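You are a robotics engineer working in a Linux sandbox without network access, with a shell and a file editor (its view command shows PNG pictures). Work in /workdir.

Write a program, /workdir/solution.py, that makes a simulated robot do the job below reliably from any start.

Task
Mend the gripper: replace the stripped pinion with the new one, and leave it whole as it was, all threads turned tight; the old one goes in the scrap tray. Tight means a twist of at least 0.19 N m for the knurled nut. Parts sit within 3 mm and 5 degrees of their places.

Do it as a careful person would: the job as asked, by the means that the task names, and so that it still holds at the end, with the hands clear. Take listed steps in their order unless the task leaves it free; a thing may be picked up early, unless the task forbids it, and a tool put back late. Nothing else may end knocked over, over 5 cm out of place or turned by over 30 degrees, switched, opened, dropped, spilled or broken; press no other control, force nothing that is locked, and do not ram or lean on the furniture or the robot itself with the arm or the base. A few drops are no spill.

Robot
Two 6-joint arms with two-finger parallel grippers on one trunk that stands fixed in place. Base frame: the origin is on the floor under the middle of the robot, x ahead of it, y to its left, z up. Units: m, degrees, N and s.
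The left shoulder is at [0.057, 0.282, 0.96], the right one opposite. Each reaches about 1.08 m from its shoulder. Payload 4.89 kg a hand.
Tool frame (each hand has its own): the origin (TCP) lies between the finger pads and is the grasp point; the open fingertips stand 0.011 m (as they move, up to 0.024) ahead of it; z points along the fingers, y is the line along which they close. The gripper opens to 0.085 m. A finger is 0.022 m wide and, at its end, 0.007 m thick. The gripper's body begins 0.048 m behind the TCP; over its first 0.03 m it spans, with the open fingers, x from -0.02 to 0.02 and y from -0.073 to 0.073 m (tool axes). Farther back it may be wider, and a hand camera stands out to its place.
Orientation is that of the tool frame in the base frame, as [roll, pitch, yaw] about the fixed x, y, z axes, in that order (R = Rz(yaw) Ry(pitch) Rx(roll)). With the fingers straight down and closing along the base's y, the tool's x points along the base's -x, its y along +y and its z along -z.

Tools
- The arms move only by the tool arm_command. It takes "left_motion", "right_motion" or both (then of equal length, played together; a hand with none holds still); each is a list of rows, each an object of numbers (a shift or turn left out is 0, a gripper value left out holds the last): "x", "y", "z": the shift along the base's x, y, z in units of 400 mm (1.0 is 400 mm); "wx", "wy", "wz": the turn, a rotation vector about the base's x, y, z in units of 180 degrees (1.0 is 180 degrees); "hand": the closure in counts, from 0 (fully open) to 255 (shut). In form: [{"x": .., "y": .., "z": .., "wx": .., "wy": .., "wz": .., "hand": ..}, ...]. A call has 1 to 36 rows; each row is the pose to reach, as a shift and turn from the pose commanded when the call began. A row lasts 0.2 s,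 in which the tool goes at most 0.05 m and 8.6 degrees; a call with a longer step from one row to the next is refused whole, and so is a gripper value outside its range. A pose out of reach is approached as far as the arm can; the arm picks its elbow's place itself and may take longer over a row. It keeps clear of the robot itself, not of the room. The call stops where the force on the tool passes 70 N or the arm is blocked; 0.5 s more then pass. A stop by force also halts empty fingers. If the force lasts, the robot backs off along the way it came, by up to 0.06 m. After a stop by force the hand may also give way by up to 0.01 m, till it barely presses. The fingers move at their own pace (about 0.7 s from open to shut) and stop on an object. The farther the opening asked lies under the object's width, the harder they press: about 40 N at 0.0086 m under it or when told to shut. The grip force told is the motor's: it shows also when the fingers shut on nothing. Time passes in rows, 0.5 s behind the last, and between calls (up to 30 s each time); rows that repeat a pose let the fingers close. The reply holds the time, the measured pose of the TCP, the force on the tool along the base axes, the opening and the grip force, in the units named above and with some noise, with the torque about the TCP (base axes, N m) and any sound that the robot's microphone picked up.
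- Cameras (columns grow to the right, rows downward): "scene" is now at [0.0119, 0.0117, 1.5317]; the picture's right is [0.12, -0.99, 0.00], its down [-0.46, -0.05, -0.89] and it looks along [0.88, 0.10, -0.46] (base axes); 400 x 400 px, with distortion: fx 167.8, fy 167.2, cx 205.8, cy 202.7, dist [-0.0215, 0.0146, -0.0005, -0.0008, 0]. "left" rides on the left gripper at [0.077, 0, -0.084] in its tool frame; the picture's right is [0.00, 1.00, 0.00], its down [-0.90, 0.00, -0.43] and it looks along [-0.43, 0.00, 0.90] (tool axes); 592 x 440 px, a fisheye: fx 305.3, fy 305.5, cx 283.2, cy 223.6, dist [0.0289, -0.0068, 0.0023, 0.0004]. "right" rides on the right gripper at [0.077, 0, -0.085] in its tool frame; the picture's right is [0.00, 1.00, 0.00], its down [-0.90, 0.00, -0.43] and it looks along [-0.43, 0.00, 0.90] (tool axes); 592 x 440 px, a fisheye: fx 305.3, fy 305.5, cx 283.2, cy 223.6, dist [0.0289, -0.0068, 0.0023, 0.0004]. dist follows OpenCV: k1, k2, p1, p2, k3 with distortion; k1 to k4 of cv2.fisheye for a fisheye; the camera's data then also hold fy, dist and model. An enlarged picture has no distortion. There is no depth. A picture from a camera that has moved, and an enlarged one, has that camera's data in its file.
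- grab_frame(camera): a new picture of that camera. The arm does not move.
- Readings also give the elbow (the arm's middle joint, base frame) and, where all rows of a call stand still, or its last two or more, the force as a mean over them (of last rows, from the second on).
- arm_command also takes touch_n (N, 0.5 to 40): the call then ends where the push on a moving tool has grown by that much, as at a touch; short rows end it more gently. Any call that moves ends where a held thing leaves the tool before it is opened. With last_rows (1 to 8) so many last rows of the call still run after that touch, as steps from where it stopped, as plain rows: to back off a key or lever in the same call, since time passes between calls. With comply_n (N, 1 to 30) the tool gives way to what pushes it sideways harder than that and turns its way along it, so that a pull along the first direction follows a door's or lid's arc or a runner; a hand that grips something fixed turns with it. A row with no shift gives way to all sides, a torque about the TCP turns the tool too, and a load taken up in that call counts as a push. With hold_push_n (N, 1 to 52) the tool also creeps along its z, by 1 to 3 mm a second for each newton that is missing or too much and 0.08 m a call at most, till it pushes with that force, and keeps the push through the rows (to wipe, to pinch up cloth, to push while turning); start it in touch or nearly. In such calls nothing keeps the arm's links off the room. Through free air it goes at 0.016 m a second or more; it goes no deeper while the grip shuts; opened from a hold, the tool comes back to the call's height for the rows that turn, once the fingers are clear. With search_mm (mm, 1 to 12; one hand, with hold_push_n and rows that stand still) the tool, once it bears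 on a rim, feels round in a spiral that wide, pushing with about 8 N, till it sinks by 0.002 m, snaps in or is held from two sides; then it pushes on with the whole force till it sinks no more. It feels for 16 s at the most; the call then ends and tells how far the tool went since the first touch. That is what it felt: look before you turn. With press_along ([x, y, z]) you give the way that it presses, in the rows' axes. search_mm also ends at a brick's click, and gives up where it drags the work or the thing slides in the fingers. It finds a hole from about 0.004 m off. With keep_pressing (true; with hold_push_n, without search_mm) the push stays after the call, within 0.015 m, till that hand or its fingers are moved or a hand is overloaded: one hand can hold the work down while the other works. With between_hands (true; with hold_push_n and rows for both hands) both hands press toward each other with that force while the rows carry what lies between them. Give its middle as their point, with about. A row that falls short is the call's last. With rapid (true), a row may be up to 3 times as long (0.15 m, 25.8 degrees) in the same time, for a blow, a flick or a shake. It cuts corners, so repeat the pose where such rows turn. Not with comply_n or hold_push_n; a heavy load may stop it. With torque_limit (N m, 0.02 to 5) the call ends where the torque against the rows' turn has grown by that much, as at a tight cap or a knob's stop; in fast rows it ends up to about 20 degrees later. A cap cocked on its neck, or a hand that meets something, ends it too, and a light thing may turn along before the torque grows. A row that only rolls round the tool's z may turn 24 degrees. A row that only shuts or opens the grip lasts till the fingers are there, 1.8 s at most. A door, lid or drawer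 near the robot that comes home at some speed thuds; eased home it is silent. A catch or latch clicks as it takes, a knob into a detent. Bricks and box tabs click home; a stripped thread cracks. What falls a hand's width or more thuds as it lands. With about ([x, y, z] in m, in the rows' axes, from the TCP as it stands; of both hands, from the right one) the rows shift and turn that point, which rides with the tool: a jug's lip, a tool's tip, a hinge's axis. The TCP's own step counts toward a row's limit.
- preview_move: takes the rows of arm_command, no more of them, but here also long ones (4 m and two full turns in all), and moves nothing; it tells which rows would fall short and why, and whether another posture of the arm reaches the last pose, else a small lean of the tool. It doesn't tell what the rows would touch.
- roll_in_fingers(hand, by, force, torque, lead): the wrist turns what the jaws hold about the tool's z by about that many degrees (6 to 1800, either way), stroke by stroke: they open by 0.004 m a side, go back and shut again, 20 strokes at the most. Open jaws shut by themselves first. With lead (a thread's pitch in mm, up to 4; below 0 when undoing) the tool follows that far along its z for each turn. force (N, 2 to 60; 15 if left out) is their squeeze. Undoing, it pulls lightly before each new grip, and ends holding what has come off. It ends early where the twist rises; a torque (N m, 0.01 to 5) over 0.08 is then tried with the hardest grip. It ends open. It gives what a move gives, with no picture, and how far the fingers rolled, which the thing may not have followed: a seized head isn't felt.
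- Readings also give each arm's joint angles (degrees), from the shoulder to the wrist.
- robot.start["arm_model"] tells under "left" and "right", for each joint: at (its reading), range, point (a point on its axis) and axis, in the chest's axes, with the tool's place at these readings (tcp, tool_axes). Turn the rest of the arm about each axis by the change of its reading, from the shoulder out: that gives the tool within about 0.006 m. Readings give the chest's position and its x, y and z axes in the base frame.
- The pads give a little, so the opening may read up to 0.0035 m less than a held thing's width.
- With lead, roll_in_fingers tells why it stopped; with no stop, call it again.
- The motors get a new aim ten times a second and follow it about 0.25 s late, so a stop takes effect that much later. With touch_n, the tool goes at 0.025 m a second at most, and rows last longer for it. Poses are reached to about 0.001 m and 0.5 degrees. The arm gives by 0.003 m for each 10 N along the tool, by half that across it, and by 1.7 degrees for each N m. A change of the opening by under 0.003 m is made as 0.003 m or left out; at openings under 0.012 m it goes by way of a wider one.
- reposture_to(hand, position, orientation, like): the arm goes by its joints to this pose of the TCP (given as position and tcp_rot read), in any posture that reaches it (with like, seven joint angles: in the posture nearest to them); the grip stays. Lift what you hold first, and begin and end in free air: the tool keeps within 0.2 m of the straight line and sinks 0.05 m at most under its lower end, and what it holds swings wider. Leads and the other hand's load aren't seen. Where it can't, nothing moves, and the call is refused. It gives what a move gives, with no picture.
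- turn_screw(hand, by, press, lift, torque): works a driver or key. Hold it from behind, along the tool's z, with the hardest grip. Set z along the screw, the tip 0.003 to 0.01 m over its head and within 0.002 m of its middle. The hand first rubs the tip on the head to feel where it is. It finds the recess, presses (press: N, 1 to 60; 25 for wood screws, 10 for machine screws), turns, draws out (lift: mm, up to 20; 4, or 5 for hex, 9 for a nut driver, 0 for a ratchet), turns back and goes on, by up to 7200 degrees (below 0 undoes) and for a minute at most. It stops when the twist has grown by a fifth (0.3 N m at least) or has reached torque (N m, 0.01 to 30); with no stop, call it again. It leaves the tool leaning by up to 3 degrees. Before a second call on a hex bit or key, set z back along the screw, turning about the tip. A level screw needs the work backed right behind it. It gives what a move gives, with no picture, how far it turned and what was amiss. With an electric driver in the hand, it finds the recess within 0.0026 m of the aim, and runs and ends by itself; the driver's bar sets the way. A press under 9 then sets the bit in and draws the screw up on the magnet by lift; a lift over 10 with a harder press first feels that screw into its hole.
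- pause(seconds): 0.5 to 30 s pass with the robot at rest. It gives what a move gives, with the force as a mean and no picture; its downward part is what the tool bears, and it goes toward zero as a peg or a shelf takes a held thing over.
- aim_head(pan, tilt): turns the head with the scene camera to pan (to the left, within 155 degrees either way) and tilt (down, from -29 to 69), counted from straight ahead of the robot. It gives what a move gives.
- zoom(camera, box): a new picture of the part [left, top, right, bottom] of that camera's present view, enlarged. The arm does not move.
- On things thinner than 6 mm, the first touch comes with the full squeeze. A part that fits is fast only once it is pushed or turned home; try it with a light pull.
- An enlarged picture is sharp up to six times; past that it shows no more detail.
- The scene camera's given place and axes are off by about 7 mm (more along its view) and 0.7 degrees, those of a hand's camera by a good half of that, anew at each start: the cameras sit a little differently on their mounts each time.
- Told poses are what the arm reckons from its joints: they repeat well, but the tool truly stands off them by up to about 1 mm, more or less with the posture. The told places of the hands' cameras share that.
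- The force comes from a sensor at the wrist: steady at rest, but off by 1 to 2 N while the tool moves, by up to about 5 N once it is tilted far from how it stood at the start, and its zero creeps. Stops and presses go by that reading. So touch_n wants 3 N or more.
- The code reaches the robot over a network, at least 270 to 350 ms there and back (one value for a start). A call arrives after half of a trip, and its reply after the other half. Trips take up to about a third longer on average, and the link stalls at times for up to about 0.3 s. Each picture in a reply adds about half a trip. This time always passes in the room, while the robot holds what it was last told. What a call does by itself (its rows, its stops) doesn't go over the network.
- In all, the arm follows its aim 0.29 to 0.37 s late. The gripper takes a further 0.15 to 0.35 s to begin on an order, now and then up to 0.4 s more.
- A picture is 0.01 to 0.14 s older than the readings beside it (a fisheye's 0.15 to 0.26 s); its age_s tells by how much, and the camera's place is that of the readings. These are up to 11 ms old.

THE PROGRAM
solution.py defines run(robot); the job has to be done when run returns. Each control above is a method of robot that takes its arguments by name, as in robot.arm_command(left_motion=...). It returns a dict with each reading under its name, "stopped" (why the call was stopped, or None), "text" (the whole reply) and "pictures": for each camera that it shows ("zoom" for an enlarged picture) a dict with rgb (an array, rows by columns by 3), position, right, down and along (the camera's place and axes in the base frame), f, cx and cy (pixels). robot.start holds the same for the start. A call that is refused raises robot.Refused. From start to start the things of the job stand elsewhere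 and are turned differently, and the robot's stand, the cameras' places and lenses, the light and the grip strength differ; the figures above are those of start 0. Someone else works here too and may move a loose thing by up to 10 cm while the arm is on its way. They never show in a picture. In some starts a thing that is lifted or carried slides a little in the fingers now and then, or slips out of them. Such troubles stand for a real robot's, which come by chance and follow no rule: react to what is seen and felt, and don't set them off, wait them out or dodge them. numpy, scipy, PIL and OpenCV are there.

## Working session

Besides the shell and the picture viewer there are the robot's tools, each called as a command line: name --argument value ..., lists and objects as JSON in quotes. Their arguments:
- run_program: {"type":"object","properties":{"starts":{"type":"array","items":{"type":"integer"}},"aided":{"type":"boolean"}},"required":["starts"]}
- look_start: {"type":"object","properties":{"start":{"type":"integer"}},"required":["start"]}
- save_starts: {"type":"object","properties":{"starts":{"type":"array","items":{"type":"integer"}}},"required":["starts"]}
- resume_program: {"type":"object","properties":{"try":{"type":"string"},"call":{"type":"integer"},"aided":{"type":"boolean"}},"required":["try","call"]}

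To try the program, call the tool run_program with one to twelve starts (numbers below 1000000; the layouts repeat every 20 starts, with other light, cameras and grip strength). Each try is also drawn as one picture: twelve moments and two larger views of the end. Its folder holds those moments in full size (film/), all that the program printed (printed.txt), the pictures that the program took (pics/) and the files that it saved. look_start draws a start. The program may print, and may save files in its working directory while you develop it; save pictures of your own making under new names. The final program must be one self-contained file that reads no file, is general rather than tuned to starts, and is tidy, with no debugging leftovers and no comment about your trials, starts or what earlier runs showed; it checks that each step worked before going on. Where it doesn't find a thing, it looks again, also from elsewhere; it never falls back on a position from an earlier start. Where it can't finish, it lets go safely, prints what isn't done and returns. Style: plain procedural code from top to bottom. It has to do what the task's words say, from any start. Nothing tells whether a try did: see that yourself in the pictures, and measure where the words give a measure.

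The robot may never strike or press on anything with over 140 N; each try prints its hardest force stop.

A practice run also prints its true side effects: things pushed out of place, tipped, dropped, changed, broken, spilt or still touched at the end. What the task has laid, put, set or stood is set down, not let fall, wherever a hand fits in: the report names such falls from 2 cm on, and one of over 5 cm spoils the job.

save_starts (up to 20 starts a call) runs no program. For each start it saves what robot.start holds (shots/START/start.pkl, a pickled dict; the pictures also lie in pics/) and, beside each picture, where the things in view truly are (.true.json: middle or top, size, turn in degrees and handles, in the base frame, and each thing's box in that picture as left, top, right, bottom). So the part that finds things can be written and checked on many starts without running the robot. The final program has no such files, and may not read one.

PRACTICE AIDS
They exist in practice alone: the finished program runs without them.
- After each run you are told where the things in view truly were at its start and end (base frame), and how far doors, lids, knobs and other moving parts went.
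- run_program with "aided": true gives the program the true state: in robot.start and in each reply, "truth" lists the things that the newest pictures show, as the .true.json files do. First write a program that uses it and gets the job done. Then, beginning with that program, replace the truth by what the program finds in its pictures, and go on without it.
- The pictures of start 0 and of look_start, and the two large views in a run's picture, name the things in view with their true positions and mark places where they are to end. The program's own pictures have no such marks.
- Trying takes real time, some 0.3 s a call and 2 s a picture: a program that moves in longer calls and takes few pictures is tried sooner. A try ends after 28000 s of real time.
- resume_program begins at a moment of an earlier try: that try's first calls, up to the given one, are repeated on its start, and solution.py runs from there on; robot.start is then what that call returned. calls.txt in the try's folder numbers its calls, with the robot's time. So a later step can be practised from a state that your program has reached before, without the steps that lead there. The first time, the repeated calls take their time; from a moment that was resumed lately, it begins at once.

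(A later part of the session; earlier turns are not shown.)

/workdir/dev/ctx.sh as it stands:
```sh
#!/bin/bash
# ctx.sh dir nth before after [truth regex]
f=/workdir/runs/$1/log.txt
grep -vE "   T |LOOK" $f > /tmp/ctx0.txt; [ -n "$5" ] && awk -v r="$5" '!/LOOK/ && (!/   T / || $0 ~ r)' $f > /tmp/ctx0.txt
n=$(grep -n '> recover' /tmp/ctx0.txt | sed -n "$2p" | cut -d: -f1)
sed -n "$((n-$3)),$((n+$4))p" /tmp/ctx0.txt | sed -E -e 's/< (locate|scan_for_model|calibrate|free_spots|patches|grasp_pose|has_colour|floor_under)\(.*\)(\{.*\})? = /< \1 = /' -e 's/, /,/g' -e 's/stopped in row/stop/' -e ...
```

run_program --starts '[40,53,59,54,57,104,42,45,46,52,55,56]' --aided true

```text
start 40: the program ran to its end; ended at 977 s after 455 calls; force stops 0; side effects: none; picture: runs/029_start40/film.png
truly, at the start (base frame, m): rack jaw middle [0.884, 0.06, 0.817], turned -90.0 degrees; rack jaw middle [0.87, 0.04, 0.817], turned 90.0 degrees; new pinion middle [0.811, -0.096, 0.754], turned -94.0 degrees; shaft bracket middle [0.877, 0.05, 0.823], turned -90.0 degrees; knurled nut middle [0.836, 0.05, 0.83], turned -90.0 degrees; knurled nut middle [0.918, 0.05, 0.83], turned -90.0 degrees; stripped pinion middle [0.877, 0.049, 0.795], turned 0.0 degrees; grip scrap top [0.877, 0.24, 0.744], turned -90.0 degrees; motor driver middle [0.822, 0.425, 0.758], turned -90.0 degrees; control board middle [0.837, 0.495, 0.758], turned -90.0 degrees; range sensor middle [0.892, 0.38, 0.763], turned -90.0 degrees; battery pack middle [0.842, 0.57, 0.758], turned -90.0 degrees; beacon middle [0.907, 0.47, 0.762], turned -90.0 degrees; module board middle [0.907, 0.47, 0.744], turned -90.0 degrees; scrap tray middle [0.877, 0.24, 0.749], turned -90.0 degrees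; spares tray middle [0.811, -0.096, 0.749], turned -94.0 degrees
truly, at the end (base frame, m): rack jaw middle [0.886, 0.062, 0.817], turned -92.0 degrees; rack jaw middle [0.871, 0.041, 0.817], turned 89.0 degrees; new pinion middle [0.878, 0.051, 0.795], turned -157.0 degrees; shaft bracket middle [0.879, 0.051, 0.823], turned 87.0 degrees; knurled nut middle [0.837, 0.052, 0.83], turned 98.0 degrees; knurled nut middle [0.919, 0.05, 0.83], turned 74.0 degrees; stripped pinion middle [0.869, 0.231, 0.754], turned 78.0 degrees; grip scrap top [0.877, 0.24, 0.744], turned -90.0 degrees
Trying again: the fingers missed the new pinion.
Trying again: the far nut slipped out of the fingers.
The gripper is mended and the stripped pinion is in the scrap tray.

start 53: the program ran to its end; ended at 890 s after 391 calls; force stops 0; side effects: none; picture: runs/029_start53/film.png
truly, at the start (base frame, m): rack jaw middle [0.884, -0.09, 0.817], turned -90.0 degrees; rack jaw middle [0.87, -0.11, 0.817], turned 90.0 degrees; new pinion middle [0.866, -0.259, 0.754], turned -99.0 degrees; shaft bracket middle [0.877, -0.1, 0.823], turned -90.0 degrees; knurled nut middle [0.836, -0.1, 0.83], turned -90.0 degrees; knurled nut middle [0.918, -0.1, 0.83], turned -90.0 degrees; grip scrap top [0.877, 0.09, 0.744], turned -90.0 degrees; motor driver middle [0.822, 0.275, 0.758], turned -90.0 degrees; scrap tray middle [0.877, 0.09, 0.749], turned -90.0 degrees; range sensor middle [0.892, 0.23, 0.763], turned -90.0 degrees; control board middle [0.837, 0.345, 0.758], turned -90.0 degrees; planet gear middle [0.827, -0.417, 0.755], turned -90.0 degrees; beacon middle [0.907, 0.32, 0.762], turned -90.0 degrees; module board middle [0.907, 0.32, 0.744],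 turned -90.0 degrees; gripper body middle [0.877, -0.1, 0.785], turned -90.0 degrees
truly, at the end (base frame, m): rack jaw middle [0.884, -0.09, 0.817], turned -90.0 degrees; rack jaw middle [0.87, -0.11, 0.817], turned 90.0 degrees; new pinion middle [0.877, -0.1, 0.795], turned -27.0 degrees; brass collar middle [0.877, -0.1, 0.811], turned -90.0 degrees; shaft bracket middle [0.876, -0.1, 0.823], turned 90.0 degrees; knurled nut middle [0.836, -0.1, 0.83], turned 94.0 degrees; knurled nut middle [0.918, -0.1, 0.83], turned 50.0 degrees; stripped pinion middle [0.863, 0.081, 0.754], turned -59.0 degrees; grip scrap top [0.877, 0.09, 0.744], turned -90.0 degrees
Trying again: the fingers missed the new pinion.
The gripper is mended and the stripped pinion is in the scrap tray.

start 59: the program ran to its end; ended at 820 s after 378 calls; force stops 0; side effects: none; picture: runs/029_start59/film.png
truly, at the start (base frame, m): rack jaw middle [0.734, 0.06, 0.817], turned -90.0 degrees; rack jaw middle [0.72, 0.04, 0.817], turned 90.0 degrees; new pinion middle [0.71, -0.131, 0.754], turned -78.0 degrees; shaft bracket middle [0.727, 0.05, 0.823], turned -90.0 degrees; knurled nut middle [0.686, 0.05, 0.83], turned -90.0 degrees; knurled nut middle [0.768, 0.05, 0.83], turned -90.0 degrees; stripped pinion middle [0.727, 0.049, 0.795], turned 0.0 degrees; grip scrap top [0.727, 0.24, 0.744], turned -90.0 degrees; spares tray middle [0.71, -0.131, 0.749], turned -78.0 degrees; planet gear middle [0.677, -0.267, 0.755], turned -90.0 degrees; scrap tray middle [0.727, 0.24, 0.749], turned -90.0 degrees; motor driver middle [0.672, 0.425, 0.758], turned -90.0 degrees; range sensor middle [0.742, 0.38, 0.763], turned -90.0 degrees; gripper body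 middle [0.727, 0.05, 0.785], turned -90.0 degrees; planet gear middle [0.757, -0.267, 0.755], turned -90.0 degrees; control board middle [0.687, 0.495, 0.758], turned -90.0 degrees
truly, at the end (base frame, m): rack jaw middle [0.734, 0.061, 0.817], turned -90.0 degrees; rack jaw middle [0.72, 0.039, 0.817], turned 90.0 degrees; new pinion middle [0.727, 0.05, 0.795], turned -152.0 degrees; brass collar middle [0.727, 0.05, 0.811], turned -90.0 degrees; shaft bracket middle [0.727, 0.05, 0.823], turned -90.0 degrees; knurled nut middle [0.686, 0.05, 0.83], turned 103.0 degrees; knurled nut middle [0.768, 0.05, 0.83], turned 105.0 degrees; stripped pinion middle [0.718, 0.233, 0.754], turned 74.0 degrees; grip scrap top [0.727, 0.24, 0.744], turned -90.0 degrees; hand knob middle [0.67, -0.465, 0.758], turned 0.0 degrees; motor driver middle [0.672, 0.425, 0.758], turned -90.0 degrees; control board middle [0.687, 0.495, 0.758], turned -90.0 degrees; battery pack middle [0.692, 0.57, 0.758], turned -90.0 degrees
The gripper is mended and the stripped pinion is in the scrap tray.

start 54: the program ran to its end; ended at 844 s after 381 calls; force stops 0; side effects: none; picture: runs/029_start54/film.png
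truly, at the start (base frame, m): rack jaw middle [0.884, 0.06, 0.817], turned -90.0 degrees; rack jaw middle [0.87, 0.04, 0.817], turned 90.0 degrees; new pinion middle [0.875, -0.126, 0.754], turned -97.0 degrees; shaft bracket middle [0.877, 0.05, 0.823], turned -90.0 degrees; knurled nut middle [0.836, 0.05, 0.83], turned -90.0 degrees; stripped pinion middle [0.877, 0.049, 0.795], turned 0.0 degrees; grip scrap top [0.877, 0.24, 0.744], turned -90.0 degrees; motor driver middle [0.822, 0.425, 0.758], turned -90.0 degrees; range sensor middle [0.892, 0.38, 0.763], turned -90.0 degrees; scrap tray middle [0.877, 0.24, 0.749], turned -90.0 degrees; control board middle [0.837, 0.495, 0.758], turned -90.0 degrees; beacon middle [0.907, 0.47, 0.762], turned -90.0 degrees; module board middle [0.907, 0.47, 0.744], turned -90.0 degrees; battery pack middle [0.842, 0.57, 0.758], turned -90.0 degrees; rover wheel middle [0.982, 0.377, 0.756], turned -90.0 degrees; planet gear middle [0.827, -0.267, 0.755], turned -90.0 degrees
truly, at the end (base frame, m): rack jaw middle [0.884, 0.06, 0.817], turned -90.0 degrees; rack jaw middle [0.87, 0.04, 0.817], turned 90.0 degrees; new pinion middle [0.877, 0.05, 0.795], turned -155.0 degrees; brass collar middle [0.877, 0.051, 0.811], turned -90.0 degrees; shaft bracket middle [0.876, 0.05, 0.823], turned 89.0 degrees; knurled nut middle [0.836, 0.05, 0.83], turned 77.0 degrees; knurled nut middle [0.918, 0.05, 0.83], turned 105.0 degrees; stripped pinion middle [0.868, 0.231, 0.754], turned 78.0 degrees; grip scrap top [0.877, 0.24, 0.744], turned -90.0 degrees
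The gripper is mended and the stripped pinion is in the scrap tray.

start 57: the program ran to its end; ended at 819 s after 383 calls; force stops 0; side effects: none; picture: runs/029_start57/film.png
truly, at the start (base frame, m): rack jaw middle [0.884, 0.06, 0.817], turned -90.0 degrees; rack jaw middle [0.87, 0.04, 0.817], turned 90.0 degrees; new pinion middle [0.859, -0.143, 0.754], turned -70.0 degrees; shaft bracket middle [0.877, 0.05, 0.823], turned -90.0 degrees; knurled nut middle [0.918, 0.05, 0.83], turned -90.0 degrees; stripped pinion middle [0.877, 0.049, 0.795], turned 0.0 degrees; grip scrap top [0.877, 0.24, 0.744], turned -90.0 degrees; motor driver middle [0.822, 0.425, 0.758], turned -90.0 degrees; scrap tray middle [0.877, 0.24, 0.749], turned -90.0 degrees
truly, at the end (base frame, m): rack jaw middle [0.884, 0.06, 0.817], turned -90.0 degrees; rack jaw middle [0.87, 0.04, 0.817], turned 90.0 degrees; new pinion middle [0.877, 0.05, 0.795], turned -129.0 degrees; brass collar middle [0.877, 0.05, 0.811], turned -90.0 degrees; shaft bracket middle [0.877, 0.05, 0.823], turned -90.0 degrees; knurled nut middle [0.836, 0.05, 0.83], turned 107.0 degrees; knurled nut middle [0.918, 0.05, 0.83], turned 101.0 degrees; stripped pinion middle [0.868, 0.231, 0.754], turned 78.0 degrees; grip scrap top [0.877, 0.24, 0.744], turned -90.0 degrees
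The gripper is mended and the stripped pinion is in the scrap tray.

start 104: the program ran to its end; ended at 855 s after 400 calls; force stops 0; side effects: none; picture: runs/029_start104/film.png
truly, at the start (base frame, m): rack jaw middle [0.784, -0.09, 0.817], turned -90.0 degrees; rack jaw middle [0.77, -0.11, 0.817], turned 90.0 degrees; new pinion middle [0.74, -0.308, 0.754], turned -89.0 degrees; shaft bracket middle [0.777, -0.1, 0.823], turned -90.0 degrees; knurled nut middle [0.736, -0.1, 0.83], turned -90.0 degrees; knurled nut middle [0.818, -0.1, 0.83], turned -90.0 degrees; stripped pinion middle [0.777, -0.101, 0.795], turned 0.0 degrees; grip scrap top [0.777, 0.09, 0.744], turned -90.0 degrees; motor driver middle [0.722, 0.275, 0.758], turned -90.0 degrees; scrap tray middle [0.777, 0.09, 0.749], turned -90.0 degrees; range sensor middle [0.792, 0.23, 0.763], turned -90.0 degrees; planet gear middle [0.727, -0.417, 0.755], turned -90.0 degrees; spares tray middle [0.74, -0.308, 0.749], turned -89.0 degrees; control board middle [0.737, 0.345, 0.758], turned -90.0 degrees; gripper body middle [0.777, -0.1, 0.785], turned -90.0 degrees; planet gear middle [0.807, -0.417, 0.755], turned -90.0 degrees
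truly, at the end (base frame, m): rack jaw middle [0.784, -0.09, 0.817], turned -90.0 degrees; rack jaw middle [0.77, -0.11, 0.817], turned 90.0 degrees; new pinion middle [0.777, -0.1, 0.795], turned -1.0 degrees; brass collar middle [0.777, -0.1, 0.811], turned -58.0 degrees; shaft bracket middle [0.777, -0.1, 0.823], turned -90.0 degrees; knurled nut middle [0.736, -0.1, 0.83], turned 72.0 degrees; knurled nut middle [0.818, -0.1, 0.83], turned 88.0 degrees; stripped pinion middle [0.764, 0.08, 0.754], turned -54.0 degrees; grip scrap top [0.777, 0.09, 0.744], turned -90.0 degrees; planet gear middle [0.727, -0.417, 0.755], turned -90.0 degrees
Trying again: the near nut slipped out of the fingers.
The gripper is mended and the stripped pinion is in the scrap tray.

start 42: the program ran to its end; ended at 968 s after 457 calls; force stops 0; side effects: none; picture: runs/029_start42/film.png
truly, at the start (base frame, m): rack jaw middle [0.734, 0.06, 0.817], turned -90.0 degrees; rack jaw middle [0.72, 0.04, 0.817], turned 90.0 degrees; new pinion middle [0.726, -0.148, 0.754], turned -91.0 degrees; shaft bracket middle [0.727, 0.05, 0.823], turned -90.0 degrees; knurled nut middle [0.686, 0.05, 0.83], turned -90.0 degrees; knurled nut middle [0.768, 0.05, 0.83], turned -90.0 degrees; stripped pinion middle [0.727, 0.049, 0.795], turned 0.0 degrees; grip scrap top [0.727, 0.24, 0.744], turned -90.0 degrees; planet gear middle [0.677, -0.267, 0.755], turned -90.0 degrees; spares tray middle [0.726, -0.148, 0.749], turned -91.0 degrees; planet gear middle [0.757, -0.267, 0.755], turned -90.0 degrees; ring gear board middle [0.757, -0.365, 0.744], turned -90.0 degrees; planet gear middle [0.837, -0.267, 0.755], turned -90.0 degrees; hand knob middle [0.67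, -0.465, 0.758], turned 0.0 degrees; ring gear middle [0.785, -0.412, 0.755], turned -90.0 degrees; gripper body middle [0.727, 0.05, 0.785], turned -90.0 degrees
truly, at the end (base frame, m): rack jaw middle [0.734, 0.061, 0.817], turned -89.0 degrees; rack jaw middle [0.72, 0.04, 0.817], turned 90.0 degrees; new pinion middle [0.727, 0.051, 0.795], turned -180.0 degrees; shaft bracket middle [0.727, 0.051, 0.823], turned -90.0 degrees; knurled nut middle [0.686, 0.05, 0.83], turned 99.0 degrees; knurled nut middle [0.768, 0.05, 0.83], turned 73.0 degrees; stripped pinion middle [0.717, 0.232, 0.754], turned 75.0 degrees; grip scrap top [0.727, 0.24, 0.744], turned -90.0 degrees; hand knob middle [0.67, -0.465, 0.758], turned 0.0 degrees; motor driver middle [0.672, 0.425, 0.758], turned -90.0 degrees; control board middle [0.687, 0.495, 0.758], turned -90.0 degrees; battery pack middle [0.692, 0.57, 0.758], turned -90.0 degrees
Trying again: the pinion doesn't mesh with the racks.
The gripper is mended and the stripped pinion is in the scrap tray.

start 45: the program ran to its end; ended at 838 s after 370 calls; force stops 0; side effects: none; picture: runs/029_start45/film.png
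truly, at the start (base frame, m): rack jaw middle [0.784, -0.09, 0.817], turned -90.0 degrees; rack jaw middle [0.77, -0.11, 0.817], turned 90.0 degrees; new pinion middle [0.766, -0.264, 0.754], turned -91.0 degrees; shaft bracket middle [0.777, -0.1, 0.823], turned -90.0 degrees; knurled nut middle [0.736, -0.1, 0.83], turned -90.0 degrees; knurled nut middle [0.818, -0.1, 0.83], turned -90.0 degrees; stripped pinion middle [0.777, -0.101, 0.795], turned 0.0 degrees; grip scrap top [0.777, 0.09, 0.744], turned -90.0 degrees; planet gear middle [0.727, -0.417, 0.755], turned -90.0 degrees; spares tray middle [0.766, -0.264, 0.749], turned -91.0 degrees; planet gear middle [0.807, -0.417, 0.755], turned -90.0 degrees; motor driver middle [0.722, 0.275, 0.758], turned -90.0 degrees; range sensor middle [0.792, 0.23, 0.763], turned -90.0 degrees; scrap tray middle [0.777, 0.09, 0.749], turned -90.0 degrees; control board middle [0.737, 0.345, 0.758], turned -90.0 degrees; ring gear board middle [0.807, -0.515, 0.744], turned -90.0 degrees
truly, at the end (base frame, m): rack jaw middle [0.784, -0.09, 0.817], turned -90.0 degrees; rack jaw middle [0.77, -0.111, 0.817], turned 91.0 degrees; new pinion middle [0.777, -0.1, 0.795], turned -25.0 degrees; brass collar middle [0.777, -0.101, 0.811], turned -47.0 degrees; shaft bracket middle [0.777, -0.101, 0.823], turned -90.0 degrees; knurled nut middle [0.736, -0.1, 0.83], turned 98.0 degrees; knurled nut middle [0.818, -0.1, 0.83], turned 80.0 degrees; stripped pinion middle [0.765, 0.082, 0.754], turned -54.0 degrees; grip scrap top [0.777, 0.09, 0.744], turned -90.0 degrees; planet gear middle [0.727, -0.417, 0.755], turned -90.0 degrees
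The gripper is mended and the stripped pinion is in the scrap tray.

start 46: the program ran to its end; ended at 809 s after 354 calls; force stops 0; side effects: none; picture: runs/029_start46/film.png
truly, at the start (base frame, m): rack jaw middle [0.784, 0.01, 0.817], turned -90.0 degrees; rack jaw middle [0.77, -0.01, 0.817], turned 90.0 degrees; new pinion middle [0.736, -0.168, 0.754], turned -93.0 degrees; shaft bracket middle [0.777, 0.0, 0.823], turned -90.0 degrees; knurled nut middle [0.736, 0.0, 0.83], turned -90.0 degrees; knurled nut middle [0.818, 0.0, 0.83], turned -90.0 degrees; stripped pinion middle [0.777, -0.001, 0.795], turned 0.0 degrees; grip scrap top [0.777, 0.19, 0.744], turned -90.0 degrees; spares tray middle [0.736, -0.168, 0.749], turned -93.0 degrees; planet gear middle [0.727, -0.317, 0.755], turned -90.0 degrees; motor driver middle [0.722, 0.375, 0.758], turned -90.0 degrees; range sensor middle [0.792, 0.33, 0.763], turned -90.0 degrees; scrap tray middle [0.777, 0.19, 0.749], turned -90.0 degrees; control board middle [0.737, 0.445, 0.758], turned -90.0 degrees; gripper body middle [0.777, 0.0, 0.785], turned -90.0 degrees; planet gear middle [0.807, -0.317, 0.755], turned -90.0 degrees
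truly, at the end (base frame, m): rack jaw middle [0.784, 0.011, 0.817], turned -90.0 degrees; rack jaw middle [0.77, -0.01, 0.817], turned 91.0 degrees; new pinion middle [0.777, 0.0, 0.795], turned 0.0 degrees; shaft bracket middle [0.777, 0.0, 0.823], turned -91.0 degrees; knurled nut middle [0.736, 0.0, 0.83], turned 85.0 degrees; knurled nut middle [0.818, 0.0, 0.83], turned 76.0 degrees; stripped pinion middle [0.765, 0.181, 0.754], turned -48.0 degrees; grip scrap top [0.777, 0.19, 0.744], turned -90.0 degrees; hand knob middle [0.72, -0.515, 0.758], turned 0.0 degrees
The gripper is mended and the stripped pinion is in the scrap tray.

start 52: the program ran to its end; ended at 819 s after 377 calls; force stops 0; side effects: none; picture: runs/029_start52/film.png
truly, at the start (base frame, m): rack jaw middle [0.784, 0.01, 0.817], turned -90.0 degrees; rack jaw middle [0.77, -0.01, 0.817], turned 90.0 degrees; new pinion middle [0.736, -0.203, 0.754], turned -85.0 degrees; shaft bracket middle [0.777, 0.0, 0.823], turned -90.0 degrees; knurled nut middle [0.736, 0.0, 0.83], turned -90.0 degrees; grip scrap top [0.777, 0.19, 0.744], turned -90.0 degrees; scrap tray middle [0.777, 0.19, 0.749], turned -90.0 degrees; planet gear middle [0.727, -0.317, 0.755], turned -90.0 degrees; motor driver middle [0.722, 0.375, 0.758], turned -90.0 degrees; spares tray middle [0.736, -0.203, 0.749], turned -85.0 degrees; range sensor middle [0.792, 0.33, 0.763], turned -90.0 degrees; gripper body middle [0.777, 0.0, 0.785], turned -90.0 degrees; control board middle [0.737, 0.445, 0.758], turned -90.0 degrees; planet gear middle [0.807, -0.317, 0.755], turned -90.0 degrees; beacon middle [0.807, 0.42, 0.762], turned -90.0 degrees; module board middle [0.807, 0.42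, 0.744], turned -90.0 degrees
truly, at the end (base frame, m): rack jaw middle [0.784, 0.01, 0.817], turned -90.0 degrees; rack jaw middle [0.77, -0.01, 0.817], turned 90.0 degrees; new pinion middle [0.777, 0.0, 0.795], turned -1.0 degrees; shaft bracket middle [0.778, 0.0, 0.823], turned -89.0 degrees; knurled nut middle [0.736, 0.0, 0.83], turned 83.0 degrees; knurled nut middle [0.818, 0.0, 0.83], turned 87.0 degrees; stripped pinion middle [0.764, 0.183, 0.754], turned -51.0 degrees; grip scrap top [0.777, 0.19, 0.744], turned -90.0 degrees; hand knob middle [0.72, -0.515, 0.758], turned 0.0 degrees
The gripper is mended and the stripped pinion is in the scrap tray.

start 55: the program ran to its end; ended at 822 s after 352 calls; force stops 0; side effects: none; picture: runs/029_start55/film.png
truly, at the start (base frame, m): rack jaw middle [0.884, -0.09, 0.817], turned -90.0 degrees; rack jaw middle [0.87, -0.11, 0.817], turned 90.0 degrees; new pinion middle [0.868, -0.3, 0.754], turned -93.0 degrees; shaft bracket middle [0.877, -0.1, 0.823], turned -90.0 degrees; knurled nut middle [0.836, -0.1, 0.83], turned -90.0 degrees; knurled nut middle [0.918, -0.1, 0.83], turned -90.0 degrees; grip scrap top [0.877, 0.09, 0.744], turned -90.0 degrees; motor driver middle [0.822, 0.275, 0.758], turned -90.0 degrees; scrap tray middle [0.877, 0.09, 0.749], turned -90.0 degrees; range sensor middle [0.892, 0.23, 0.763], turned -90.0 degrees; control board middle [0.837, 0.345, 0.758], turned -90.0 degrees
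truly, at the end (base frame, m): rack jaw middle [0.884, -0.089, 0.817], turned -90.0 degrees; rack jaw middle [0.869, -0.11, 0.817], turned 90.0 degrees; new pinion middle [0.877, -0.1, 0.795], turned 0.0 degrees; shaft bracket middle [0.877, -0.1, 0.823], turned -91.0 degrees; knurled nut middle [0.836, -0.1, 0.83], turned 98.0 degrees; knurled nut middle [0.918, -0.1, 0.83], turned 53.0 degrees; stripped pinion middle [0.862, 0.079, 0.754], turned -57.0 degrees; grip scrap top [0.877, 0.09, 0.744], turned -90.0 degrees
The gripper is mended and the stripped pinion is in the scrap tray.

start 56: the program ran to its end; ended at 1005 s after 454 calls; force stops 0; side effects: none; picture: runs/029_start56/film.png
truly, at the start (base frame, m): rack jaw middle [0.734, 0.01, 0.817], turned -90.0 degrees; rack jaw middle [0.72, -0.01, 0.817], turned 90.0 degrees; new pinion middle [0.661, -0.158, 0.754], turned -74.0 degrees; shaft bracket middle [0.727, 0.0, 0.823], turned -90.0 degrees; knurled nut middle [0.686, 0.0, 0.83], turned -90.0 degrees; knurled nut middle [0.768, 0.0, 0.83], turned -90.0 degrees; stripped pinion middle [0.727, -0.001, 0.795], turned 0.0 degrees; grip scrap top [0.727, 0.19, 0.744], turned -90.0 degrees; planet gear middle [0.677, -0.317, 0.755], turned -90.0 degrees; spares tray middle [0.661, -0.158, 0.749], turned -74.0 degrees; motor driver middle [0.672, 0.375, 0.758], turned -90.0 degrees; planet gear middle [0.757, -0.317, 0.755], turned -90.0 degrees; range sensor middle [0.742, 0.33, 0.763], turned -90.0 degrees; scrap tray middle [0.727, 0.19, 0.749], turned -90.0 degrees; control board middle [0.687, 0.445, 0.758], turned -90.0 degrees; planet gear middle [0.837, -0.317, 0.755], turned -90.0 degrees
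truly, at the end (base frame, m): rack jaw middle [0.734, 0.01, 0.817], turned -90.0 degrees; rack jaw middle [0.72, -0.011, 0.817], turned 90.0 degrees; new pinion middle [0.727, 0.0, 0.795], turned 26.0 degrees; brass collar middle [0.727, -0.001, 0.811], turned -54.0 degrees; shaft bracket middle [0.727, 0.0, 0.823], turned 90.0 degrees; knurled nut middle [0.686, 0.0, 0.83], turned 87.0 degrees; knurled nut middle [0.768, 0.0, 0.83], turned 101.0 degrees; stripped pinion middle [0.716, 0.181, 0.754], turned -47.0 degrees; grip scrap top [0.727, 0.19, 0.744], turned -90.0 degrees; hand knob middle [0.67, -0.515, 0.758], turned 0.0 degrees; control board middle [0.687, 0.445, 0.758], turned -90.0 degrees; battery pack middle [0.692, 0.52, 0.758], turned -90.0 degrees; motor driver middle [0.672, 0.375, 0.758], turned -90.0 degrees; planet gear middle [0.677, -0.317, 0.755], turned -90.0 degrees
Trying again: the bracket doesn't go home.
Trying again: the bracket has shifted in the fingers.
Trying again: the fingers missed the far nut.
The gripper is mended and the stripped pinion is in the scrap tray.
```

```bash
cd /workdir; W=150 dev/ctx.sh 029_start40 1 32 6 'new pinion'; echo ------; W=150 dev/ctx.sh 029_start53 1 22 4 'new pinion'
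```

```text
 376.3 . travel 4 [806.1,49.8,970.1] e [-0.7,-0.3,-0.5] R(0.1,0.2) j6 17 F [-0.7,-0.2,0.0] Tz -0.01 w 28.1 g 0.1 
 376.3 T new pinion [811,-96,754] yaw -94.0 tilt 0
 378.6 . travel 4 [809.1,169.7,970.9] e [-0.1,-0.5,0.3] R(0.1,0.1) j6 9 F [-1.2,0.1,-0.7] Tz -0.01 w 28.1 g 0.2 
 378.6 T new pinion [811,-96,754] yaw -94.0 tilt 0
 378.6 < patches = ([807.84,-100.9,751.1],[876.72,43.76,751.1],[840.81,48.48,821.1],[936.31,22.58,811.1],..24)
 378.6 > examine(new pinion,[807.84,-100.9,751.1])
 383.1 . travel 13 [808.0,-101.3,885.0] e [0.1,-0.4,-0.6] R(-91.1,2.7) j6 -65 F [-0.9,-0.3,-0.1] Tz -0.01 w 58.8 g 0.0 
 383.1 T new pinion [811,-96,754] yaw -94.0 tilt 0
 387.0 . travel 13 [807.8,-101.5,885.5] e [-0.0,-0.6,-0.1] R(-0.9,2.9) j6 25 F [-0.6,0.9,0.2] Tz -0.01 w 58.8 g 0.1 
 387.0 T new pinion [811,-96,754] yaw -94.0 tilt 0
 391.0 . travel 13 [807.6,-101.6,885.8] e [-0.3,-0.7,0.2] R(88.9,3.1) j6 115 F [-0.9,0.6,-0.6] Tz -0.02 w 58.8 g 0.1 
 391.0 T new pinion [811,-96,754] yaw -94.0 tilt 0
 391.0 < floor_under = 4
 391.0 < examine = (0.296,[811.34,-96.7,755.3],R(7.5,0.0))
 391.0 < search = ([811.34,-96.7,755.3],R(7.5,0.0))
 391.0 > inspect(new pinion,[811.34,-96.7,744.8],R(7.5,0.0))
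 391.0 < usable(new pinion,(([811.34,-96.7,757.8],R(-1.1,0.0)),([811.34,-96.7,757.8],R(-16.1,0.0)),([811.34,-96.7,757.8],R(13.9,0.0)),([811.34,-96.7,7
 410.2 . travel 13 [810.9,-97.2,875.9] e [-0.5,-0.5,0.3] R(-1.2,2.4) j6 25 F [-0.7,0.3,-0.2] Tz -0.03 w 28.1 g 0.1 
 414.4 . inspect 9 [810.9,-97.5,798.0] e [-0.5,-0.8,0.2] R(-1.1,0.3) j6 25 F [-1.2,0.1,0.5] Tz 0.0 w 28.1 g 0.1 
 414.4 T new pinion [811,-96,754] yaw -94.0 tilt 0
 414.4 < floor_under = 4
 414.4 < locate = ([811.51,-96.65,744.6],R(7.6,0.0),0.86)
 414.4 < has_colour = True
 414.4 < inspect = True
 414.4 > pick_up(new pinion)
 414.4 < usable(new pinion,(([811.51,-96.65,757.6],R(-1.1,0.0)),([811.51,-96.65,757.6],R(-16.1,0.0)),([811.51,-96.65,757.6],R(13.9,0.0)),([811.51,-96.
 414.4 > straddle(new pinion,(([811.51,-96.65,757.6],R(-1.1,0.0)),([811.51,-96.65,757.6],R(-31.1,0.0)),([811.51,-96.65,757.6],R(28.9,0.0)),([811.51,-9
 416.6 . straddle 2 [810.6,-97.3,780.0] e [-0.9,-0.6,0.4] R(-1.1,0.3) j6 25 F [-1.1,-0.2,0.0] Tz -0.01 w 28.1 g 0.0 
 418.7 . straddle 6 [811.5,-97.5,757.7] e [-0.0,-0.8,0.1] R(-1.1,0.3) j6 25 F [-0.9,0.6,0.4] Tz -0.01 w 28.1 g 0.0 
 420.4 . squeeze 2 [811.5,-97.6,757.8] e [-0.0,-0.9,0.2] R(-1.1,0.3) j6 25 F [-0.86,0.36,0.32] Tz 0.0 w 12.1 g 0.0 
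 420.4 ! straddle the fingers missed the new pinion
 420.4 ! pick_up the fingers missed the new pinion
 420.4 > recover()
 421.9 . recover 1 [811.5,-97.6,757.8] e [-0.0,-0.9,0.2] R(-1.1,0.3) j6 25 F [-0.88,0.34,0.33] Tz 0.0 w 22.8 g 0.1 
 423.7 . rise 4 [811.5,-97.0,875.3] e [0.0,-0.4,-0.3] R(-1.1,2.3) j6 25 F [-1.1,0.0,-0.4] Tz -0.01 w 22.8 g 0.0 
 423.7 > find(new pinion)
 423.7 > inspect(new pinion,[811.51,-96.65,744.6],R(7.6,0.0))
 423.7 < usable(new pinion,(([811.51,-96.65,757.6],R(-1.1,0.0)),([811.51,-96.65,757.6],R(-16.1,0.0)),([811.51,-96.65,757.6],R(13.9,0.0)),([811.51,-96.
 425.3 . travel 2 [811.4,-97.0,875.6] e [-0.1,-0.4,0.0] R(-1.1,2.3) j6 25 F [-1.06,-0.42,-0.22] Tz -0.01 w 28.1 g 0.0 
------
 421.6 . inspect 9 [865.4,-258.8,796.4] e [0.1,0.1,-0.1] R(0.5,0.2) j6 -1 F [0.0,0.0,-0.1] Tz -0.02 w 28.1 g 0.1 
 421.6 T new pinion [886,-237,754] yaw -106.0 tilt 0
 421.6 < floor_under = 4
 421.6 < locate = ([878.6,-251.32,743.7],R(-1.5,0.0),0.156)
 421.6 < inspect = False
 421.6 > stand_up(new pinion,[865.33,-258.9,754.0],R(5.0,0.0))
 421.6 < usable(new pinion,(([865.33,-258.9,742.5],R(11.3,0.0)),([865.33,-258.9,742.5],R(-3.7,0.0)),([865.33,-258.9,742.5],R(26.3,0.0)),([865.33,-258.
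 421.6 > straddle(new pinion,(([865.33,-258.9,742.5],R(11.3,0.0)),([865.33,-258.9,742.5],R(-18.7,0.0)),([865.33,-258.9,742.5],R(41.3,0.0)),([865.33,-2
 424.6 . straddle 4 [865.6,-258.8,764.6] e [0.3,0.1,0.1] R(11.3,0.2) j6 9 F [-0.4,0.0,-0.1] Tz -0.01 w 42.1 g 0.0 
 426.6 . straddle 6 [865.7,-258.6,752.0] e [0.3,0.3,9.5] R(11.2,0.3) j6 9 F [0.3,-0.5,1.9] Tz -0.01 w 42.1 g 0.1 stop 6 : the force on the tool change
 428.6 . rise 5 [865.6,-258.2,874.3] e [-0.1,0.4,-0.4] R(11.2,0.2) j6 9 F [0.0,0.2,0.0] Tz 0.0 w 42.1 g 0.0 
 430.6 . travel 5 [865.9,-259.2,874.1] e [0.6,-0.3,-0.6] R(-18.4,0.2) j6 -20 F [-0.1,0.0,0.5] Tz -0.03 w 42.1 g 0.0 
 436.0 . straddle 12 [865.8,-258.9,764.5] e [0.5,-0.0,0.0] R(-18.4,0.2) j6 -20 F [-0.1,0.0,0.2] Tz 0.0 w 42.1 g 0.0 
 437.5 . straddle 6 [866.1,-258.6,763.2] e [0.8,0.3,20.7] R(-18.4,0.3) j6 -20 F [0.0,0.3,0.7] Tz -0.02 w 42.1 g 0.0 stop 3 : the force on the tool cha
 439.3 . rise 4 [865.0,-258.3,874.5] e [-1.1,0.3,-0.2] R(-18.4,0.2) j6 -20 F [0.0,-0.1,-0.3] Tz -0.05 w 42.1 g 0.0 
 442.1 . travel 9 [864.9,-258.6,874.3] e [-0.4,0.3,-0.4] R(40.9,0.0) j6 39 F [0.1,0.4,-0.1] Tz -0.01 w 42.1 g 0.1 
 447.5 . straddle 12 [865.0,-258.7,764.1] e [-0.3,0.2,-0.4] R(40.9,0.0) j6 39 F [-0.3,-0.3,0.3] Tz 0.0 w 42.1 g 0.0 
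 449.7 . straddle 6 [864.6,-258.8,742.5] e [-0.7,0.1,-0.0] R(40.9,0.0) j6 39 F [-0.1,0.0,0.5] Tz -0.02 w 42.1 g 0.0 
 451.7 . squeeze 2 [865.0,-258.9,744.3] e [-0.3,-0.0,1.8] R(40.9,0.0) j6 39 F [-0.11,0.2,2.75] Tz -0.03 w 18.0 g 0.3 
 451.7 ! straddle the fingers missed the new pinion
 451.7 ! stand_up the fingers missed the new pinion
 451.7 ! find the fingers missed the new pinion
 451.7 > recover()
 453.3 . recover 1 [865.1,-258.8,743.6] e [-0.2,0.1,1.1] R(40.9,0.0) j6 39 F [-0.37,0.01,3.43] Tz 0.0 w 29.2 g 0.9 
 455.2 . rise 5 [864.8,-258.8,873.9] e [-0.6,0.1,-0.8] R(40.9,0.1) j6 39 F [-0.1,0.3,-0.1] Tz -0.03 w 29.2 g 0.0 
 455.2 > find(new pinion)
 455.2 > search(new pinion)
```

```bash
cd /workdir; W=150 dev/ctx.sh 029_start42 1 95 4 'new pinion|rack' | cut -c1-140
```

```text
 417.6 . travel 13 [726.1,-146.9,874.3] e [-0.1,-0.1,-0.6] R(-0.6,0.2) j6 31 F [0.6,0.1,-0.2] Tz 0.0 w 28.1 g 0.0 
 421.9 . inspect 9 [726.4,-147.0,796.8] e [0.2,-0.2,0.1] R(-0.6,0.2) j6 31 F [1.0,0.2,0.2] Tz 0.01 w 28.1 g 0.0 
 421.9 T rack jaw [734,61,817] yaw -90.0 tilt 1
 421.9 T rack jaw [720,40,817] yaw 90.0 tilt 1
 421.9 T new pinion [726,-148,754] yaw -91.0 tilt 0
 421.9 T shaft bracket [633,-51,746] yaw -90.0 tilt 0
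 421.9 < floor_under = 4
 421.9 < locate = ([726.53,-147.31,743.9],R(12.0,0.0),0.846)
 421.9 < has_colour = True
 421.9 < inspect = True
 421.9 > pick_up(new pinion)
 421.9 < usable(new pinion,(([726.53,-147.31,756.9],R(-0.2,0.0)),([726.53,-147.31,756.9],R(-15.2,0.0)),([726.53,-147.31,756.9],R(14.8,0.0)),
 421.9 > straddle(new pinion,(([726.53,-147.31,756.9],R(-0.2,0.0)),([726.53,-147.31,756.9],R(-30.2,0.0)),([726.53,-147.31,756.9],R(29.8,0.0)
 424.2 . straddle 2 [726.3,-146.9,778.8] e [-0.2,0.4,-0.1] R(-0.6,0.2) j6 31 F [0.2,0.0,0.0] Tz 0.0 w 28.1 g 0.1 
 426.3 . straddle 6 [726.4,-146.8,756.7] e [-0.1,0.5,-0.2] R(-0.6,0.2) j6 31 F [0.6,0.6,0.3] Tz 0.0 w 28.1 g 0.1 
 428.8 . squeeze 2 [726.5,-146.9,757.0] e [0.0,0.4,0.1] R(-0.5,0.2) j6 31 F [0.46,0.73,0.61] Tz 0.0 w 17.9 g 22.5 
 430.6 . rise 4 [725.7,-147.3,874.1] e [-0.8,-0.0,-0.8] R(-0.5,0.2) j6 31 F [1.1,0.3,-0.6] Tz -0.02 w 17.9 g 22.7 
 430.6 > fit_part(new pinion)
 430.6 > view_model((0,0,44.7),-90,R(0.0,0.0))
 434.1 . travel 13 [727.8,50.3,875.1] e [0.1,-0.3,0.2] R(-90.4,0.2) j6 -72 F [0.5,0.1,-0.1] Tz -0.01 w 17.9 g 22.2 
 434.1 T rack jaw [734,61,817] yaw -90.0 tilt 1
 434.1 T rack jaw [720,40,817] yaw 90.0 tilt 1
 434.1 T new pinion [727,50,873] yaw 180.0 tilt 1
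 434.1 T shaft bracket [633,-51,746] yaw -90.0 tilt 0
 434.1 < locate = ([727.6,50.25,739.9],R(-0.2,0.0),0.873)
 434.1 > check_grasp()
 434.1 T rack jaw [734,61,817] yaw -90.0 tilt 1
 434.1 T rack jaw [720,40,817] yaw 90.0 tilt 1
 434.1 T new pinion [727,50,873] yaw 180.0 tilt 1
 434.1 T shaft bracket [633,-51,746] yaw -90.0 tilt 0
 434.1 < locate = ([727.91,49.99,862.1],R(-78.0,0.8),0.83)
 434.1 < check_grasp = True
 434.1 > onto_peg(new pinion,R(-77.4,0.0))
 436.5 . onto_peg 2 [727.9,50.4,845.4] e [0.3,-0.0,-0.5] R(-89.9,0.2) j6 -71 F [0.6,0.2,-0.6] Tz 0.01 w 17.9 g 22.6 
 438.3 . onto_peg 4 [727.7,50.5,838.7] e [0.1,0.1,-0.2] R(-89.9,0.2) j6 -71 F [0.7,0.8,0.0] Tz -0.01 w 17.9 g 22.3 
 439.4 . onto_peg 1 [727.7,50.4,837.9] e [0.2,0.0,0.0] R(-89.9,0.2) j6 -71 F [0.2,0.5,-0.4] Tz 0.0 w 17.9 g 22.3 
 441.4 . probe 5 [727.7,50.4,832.0] e [0.2,0.0,-0.4] R(-89.9,0.2) j6 -71 F [0.24,0.4,0.0] Tz -0.01 w 17.9 g 22.5 
 441.4 < probe([727.54,50.2,819.4],R(-77.4,0.0)) = -0.4
 441.4 < onto_peg = [727.54,50.2,784.7]
 441.4 > mesh_with_racks([727.54,50.2,784.7],R(-77.4,0.0))
 443.6 . mesh_with_racks 6 [727.6,50.4,810.9] e [0.1,0.0,0.0] R(-89.9,0.2) j6 -71 F [0.2,0.4,0.0] Tz 0.01 w 17.9 g 21.2 
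 444.7 . mesh_with_racks 1 [727.5,50.2,809.8] e [-0.0,-0.2,-0.1] R(-89.9,0.2) j6 -71 F [0.1,0.8,0.1] Tz 0.0 w 17.9 g 22.1 
 446.7 . probe 5 [727.8,50.3,807.7] e [0.3,-0.1,3.3] R(-89.9,0.4) j6 -71 F [-1.93,1.66,5.83] Tz 0.0 w 17.9 g 22.5 
 446.7 < probe([727.54,50.2,791.4],R(-77.4,0.0)) = 3.3
 447.9 . mesh_with_racks 1 [727.6,50.2,809.5] e [0.1,-0.2,-0.4] R(-89.9,0.2) j6 -71 F [0.3,0.4,-0.2] Tz 0.0 w 17.9 g 21.9 
 449.0 . mesh_with_racks 1 [727.6,50.2,809.8] e [0.1,-0.1,-0.1] R(-85.7,0.2) j6 -67 F [0.0,0.6,0.1] Tz -0.02 w 17.9 g 22.2 
 451.0 . probe 5 [727.7,50.3,807.7] e [0.3,-0.0,3.3] R(-85.7,0.1) j6 -67 F [-0.75,0.88,5.45] Tz -0.01 w 17.9 g 22.2 
 451.0 < probe([727.54,50.2,791.4],R(-73.4,0.0)) = 3.3
 452.2 . mesh_with_racks 1 [727.0,50.4,809.6] e [-0.5,0.1,-0.3] R(-85.7,0.2) j6 -67 F [1.1,0.7,-0.7] Tz -0.01 w 17.9 g 22.4 
 453.3 . mesh_with_racks 1 [727.0,50.3,809.8] e [-0.5,-0.1,-0.1] R(-93.9,0.2) j6 -75 F [0.5,0.8,-0.3] Tz -0.01 w 17.9 g 22.2 
 455.5 . probe 5 [727.6,50.2,807.6] e [0.1,-0.2,3.2] R(-94.0,0.2) j6 -75 F [-0.33,1.14,6.77] Tz 0.0 w 17.9 g 21.9 
 455.5 < probe([727.54,50.2,791.4],R(-81.4,0.0)) = 3.2
 456.7 . mesh_with_racks 1 [727.5,50.0,809.5] e [-0.0,-0.4,-0.4] R(-94.0,0.2) j6 -75 F [0.3,0.3,-0.6] Tz 0.0 w 17.9 g 22.3 
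 458.0 . mesh_with_racks 2 [727.5,50.0,809.7] e [0.0,-0.3,-0.2] R(-82.0,0.2) j6 -63 F [0.5,0.8,-0.6] Tz 0.0 w 17.9 g 22.1 
 460.0 . probe 5 [727.9,49.8,807.7] e [0.4,-0.5,3.3] R(-82.0,0.2) j6 -63 F [0.02,1.16,5.08] Tz -0.02 w 17.9 g 22.5 
 460.0 < probe([727.54,50.2,791.4],R(-69.4,0.0)) = 3.3
 461.2 . mesh_with_racks 1 [727.9,49.8,809.6] e [0.4,-0.5,-0.3] R(-82.0,0.2) j6 -63 F [0.4,0.3,-0.3] Tz -0.01 w 17.9 g 22.3 
 462.5 . mesh_with_racks 2 [727.9,49.8,809.7] e [0.4,-0.6,-0.2] R(-97.9,0.2) j6 -79 F [0.6,0.4,-0.5] Tz -0.01 w 17.9 g 22.7 
 464.5 . probe 5 [727.6,50.0,807.5] e [0.1,-0.4,3.1] R(-97.9,0.1) j6 -79 F [-0.98,1.32,4.63] Tz -0.01 w 17.9 g 22.7 
 464.5 < probe([727.54,50.2,791.4],R(-85.4,0.0)) = 3.1
 465.6 . mesh_with_racks 1 [727.6,50.0,809.6] e [0.1,-0.4,-0.3] R(-97.9,0.2) j6 -79 F [0.9,0.0,-0.6] Tz -0.01 w 17.9 g 21.7 
 467.2 . mesh_with_racks 3 [727.0,50.0,809.6] e [-0.4,-0.3,-0.3] R(-78.0,0.3) j6 -59 F [1.1,0.8,-0.2] Tz -0.01 w 17.9 g 22.6 
 469.2 . probe 5 [727.2,49.9,807.6] e [-0.3,-0.4,3.2] R(-77.9,0.2) j6 -59 F [-0.36,1.16,5.38] Tz -0.01 w 17.9 g 22.3 
 469.2 < probe([727.54,50.2,791.4],R(-65.4,0.0)) = 3.2
 470.4 . mesh_with_racks 1 [727.3,50.1,809.3] e [-0.2,-0.2,-0.6] R(-77.9,0.2) j6 -59 F [0.1,0.5,-0.8] Tz -0.02 w 17.9 g 22.5 
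 471.9 . mesh_with_racks 3 [727.4,50.1,809.5] e [-0.1,-0.3,-0.4] R(-101.8,0.2) j6 -83 F [0.4,0.1,-0.3] Tz -0.02 w 17.9 g 22.4 
 473.9 . probe 5 [727.4,50.0,807.8] e [-0.1,-0.4,3.4] R(-101.8,0.1) j6 -83 F [-0.67,0.72,5.25] Tz -0.01 w 17.9 g 21.8 
 473.9 < probe([727.54,50.2,791.4],R(-89.4,0.0)) = 3.4
 475.1 . mesh_with_racks 1 [727.3,49.8,809.4] e [-0.2,-0.6,-0.5] R(-101.8,0.2) j6 -83 F [0.2,0.6,-0.5] Tz 0.0 w 17.9 g 22.0 
 476.4 . mesh_with_racks 2 [727.4,49.9,809.7] e [-0.1,-0.4,-0.2] R(-87.8,0.2) j6 -69 F [0.6,1.0,-0.6] Tz -0.01 w 17.9 g 22.6 
 478.4 . probe 5 [727.5,50.0,807.6] e [0.1,-0.3,3.2] R(-87.8,0.1) j6 -69 F [-0.39,1.08,5.28] Tz 0.0 w 17.9 g 21.7 
 478.4 < probe([727.54,50.2,791.4],R(-75.4,0.0)) = 3.2
 479.6 . mesh_with_racks 1 [727.7,50.1,809.5] e [0.2,-0.2,-0.4] R(-87.8,0.2) j6 -69 F [0.6,0.3,0.0] Tz -0.01 w 17.9 g 22.4 
 480.7 . mesh_with_racks 1 [727.7,50.1,809.7] e [0.2,-0.3,-0.2] R(-91.9,0.2) j6 -73 F [0.3,0.7,-0.4] Tz -0.01 w 17.9 g 22.3 
 482.7 . probe 5 [727.7,50.1,807.4] e [0.2,-0.3,3.0] R(-92.0,0.4) j6 -73 F [-1.34,1.62,5.57] Tz 0.0 w 17.9 g 22.0 
 482.7 < probe([727.54,50.2,791.4],R(-79.4,0.0)) = 3
 483.9 . mesh_with_racks 1 [727.6,49.9,809.2] e [0.1,-0.5,-0.7] R(-92.0,0.2) j6 -73 F [0.4,0.5,-0.5] Tz 0.0 w 17.9 g 22.2 
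 485.1 . mesh_with_racks 1 [727.7,49.9,809.4] e [0.2,-0.4,-0.5] R(-84.2,0.2) j6 -65 F [0.2,0.8,-0.6] Tz -0.02 w 17.9 g 22.0 
 487.0 . probe 5 [727.9,50.1,807.7] e [0.4,-0.2,3.3] R(-84.1,0.2) j6 -65 F [-0.73,0.98,5.53] Tz -0.01 w 17.9 g 22.0 
 487.0 < probe([727.54,50.2,791.4],R(-71.4,0.0)) = 3.3
 488.2 . mesh_with_racks 1 [727.1,50.4,809.5] e [-0.4,0.1,-0.4] R(-84.1,0.2) j6 -65 F [1.5,1.1,-0.6] Tz 0.0 w 17.9 g 22.1 
 489.6 . mesh_with_racks 2 [727.1,50.3,809.7] e [-0.4,-0.1,-0.2] R(-96.0,0.2) j6 -77 F [0.4,0.4,-0.1] Tz -0.02 w 17.9 g 22.1 
 491.5 . probe 5 [727.3,49.9,806.9] e [-0.2,-0.5,2.5] R(-96.0,0.2) j6 -77 F [-0.75,1.16,5.12] Tz -0.01 w 17.7 g 20.3 
 491.5 < probe([727.54,50.2,791.4],R(-83.4,0.0)) = 2.5
 492.7 . mesh_with_racks 1 [727.4,50.1,809.8] e [-0.1,-0.3,-0.1] R(-96.0,0.2) j6 -77 F [0.6,0.8,-0.4] Tz 0.0 w 17.7 g 20.5 
 494.1 . mesh_with_racks 2 [727.5,50.1,810.0] e [0.0,-0.2,0.1] R(-80.1,0.2) j6 -61 F [0.2,0.1,-0.4] Tz -0.02 w 17.7 g 21.3 
 496.0 . probe 5 [727.6,50.0,806.9] e [0.1,-0.3,2.5] R(-80.1,0.2) j6 -61 F [-0.94,1.44,4.78] Tz -0.02 w 17.7 g 20.8 
 496.0 < probe([727.54,50.2,791.4],R(-67.4,0.0)) = 2.5
 497.2 . mesh_with_racks 1 [727.7,49.9,809.7] e [0.2,-0.4,-0.2] R(-80.1,0.2) j6 -61 F [0.6,0.8,-0.3] Tz 0.0 w 17.7 g 21.5 
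 498.7 . mesh_with_racks 3 [727.7,49.9,809.9] e [0.2,-0.5,0.0] R(-99.9,0.2) j6 -81 F [0.5,0.8,-0.4] Tz -0.01 w 17.7 g 20.7 
 500.7 . probe 5 [727.6,49.9,806.9] e [0.1,-0.5,2.5] R(-99.8,0.1) j6 -81 F [-0.38,1.23,4.78] Tz 0.0 w 17.7 g 20.7 
 500.7 < probe([727.54,50.2,791.4],R(-87.4,0.0)) = 2.5
 501.9 . mesh_with_racks 1 [727.7,50.1,809.7] e [0.2,-0.3,-0.2] R(-99.8,0.2) j6 -81 F [-0.1,0.4,-0.6] Tz -0.01 w 17.7 g 21.0 
 501.9 ! mesh_with_racks the pinion doesn't mesh with the racks
 501.9 ! fit_part the pinion doesn't mesh with the racks
 501.9 > recover()
 504.4 . lift 8 [727.6,50.1,839.0] e [0.1,-0.3,0.1] R(-99.8,0.2) j6 -81 F [0.6,0.5,-0.7] Tz -0.03 w 17.7 g 20.2 
 505.8 . rise 2 [727.2,50.1,874.1] e [-0.3,-0.3,-0.8] R(-99.8,0.2) j6 -81 F [0.0,0.3,-0.5] Tz -0.01 w 17.7 g 21.1 
 505.8 > park(new pinion)
 509.6 . travel 14 [667.2,27.9,874.8] e [-0.3,-0.1,-0.1] R(-0.5,0.1) j6 22 F [1.0,0.5,-0.1] Tz -0.02 w 17.7 g 20.5 
```

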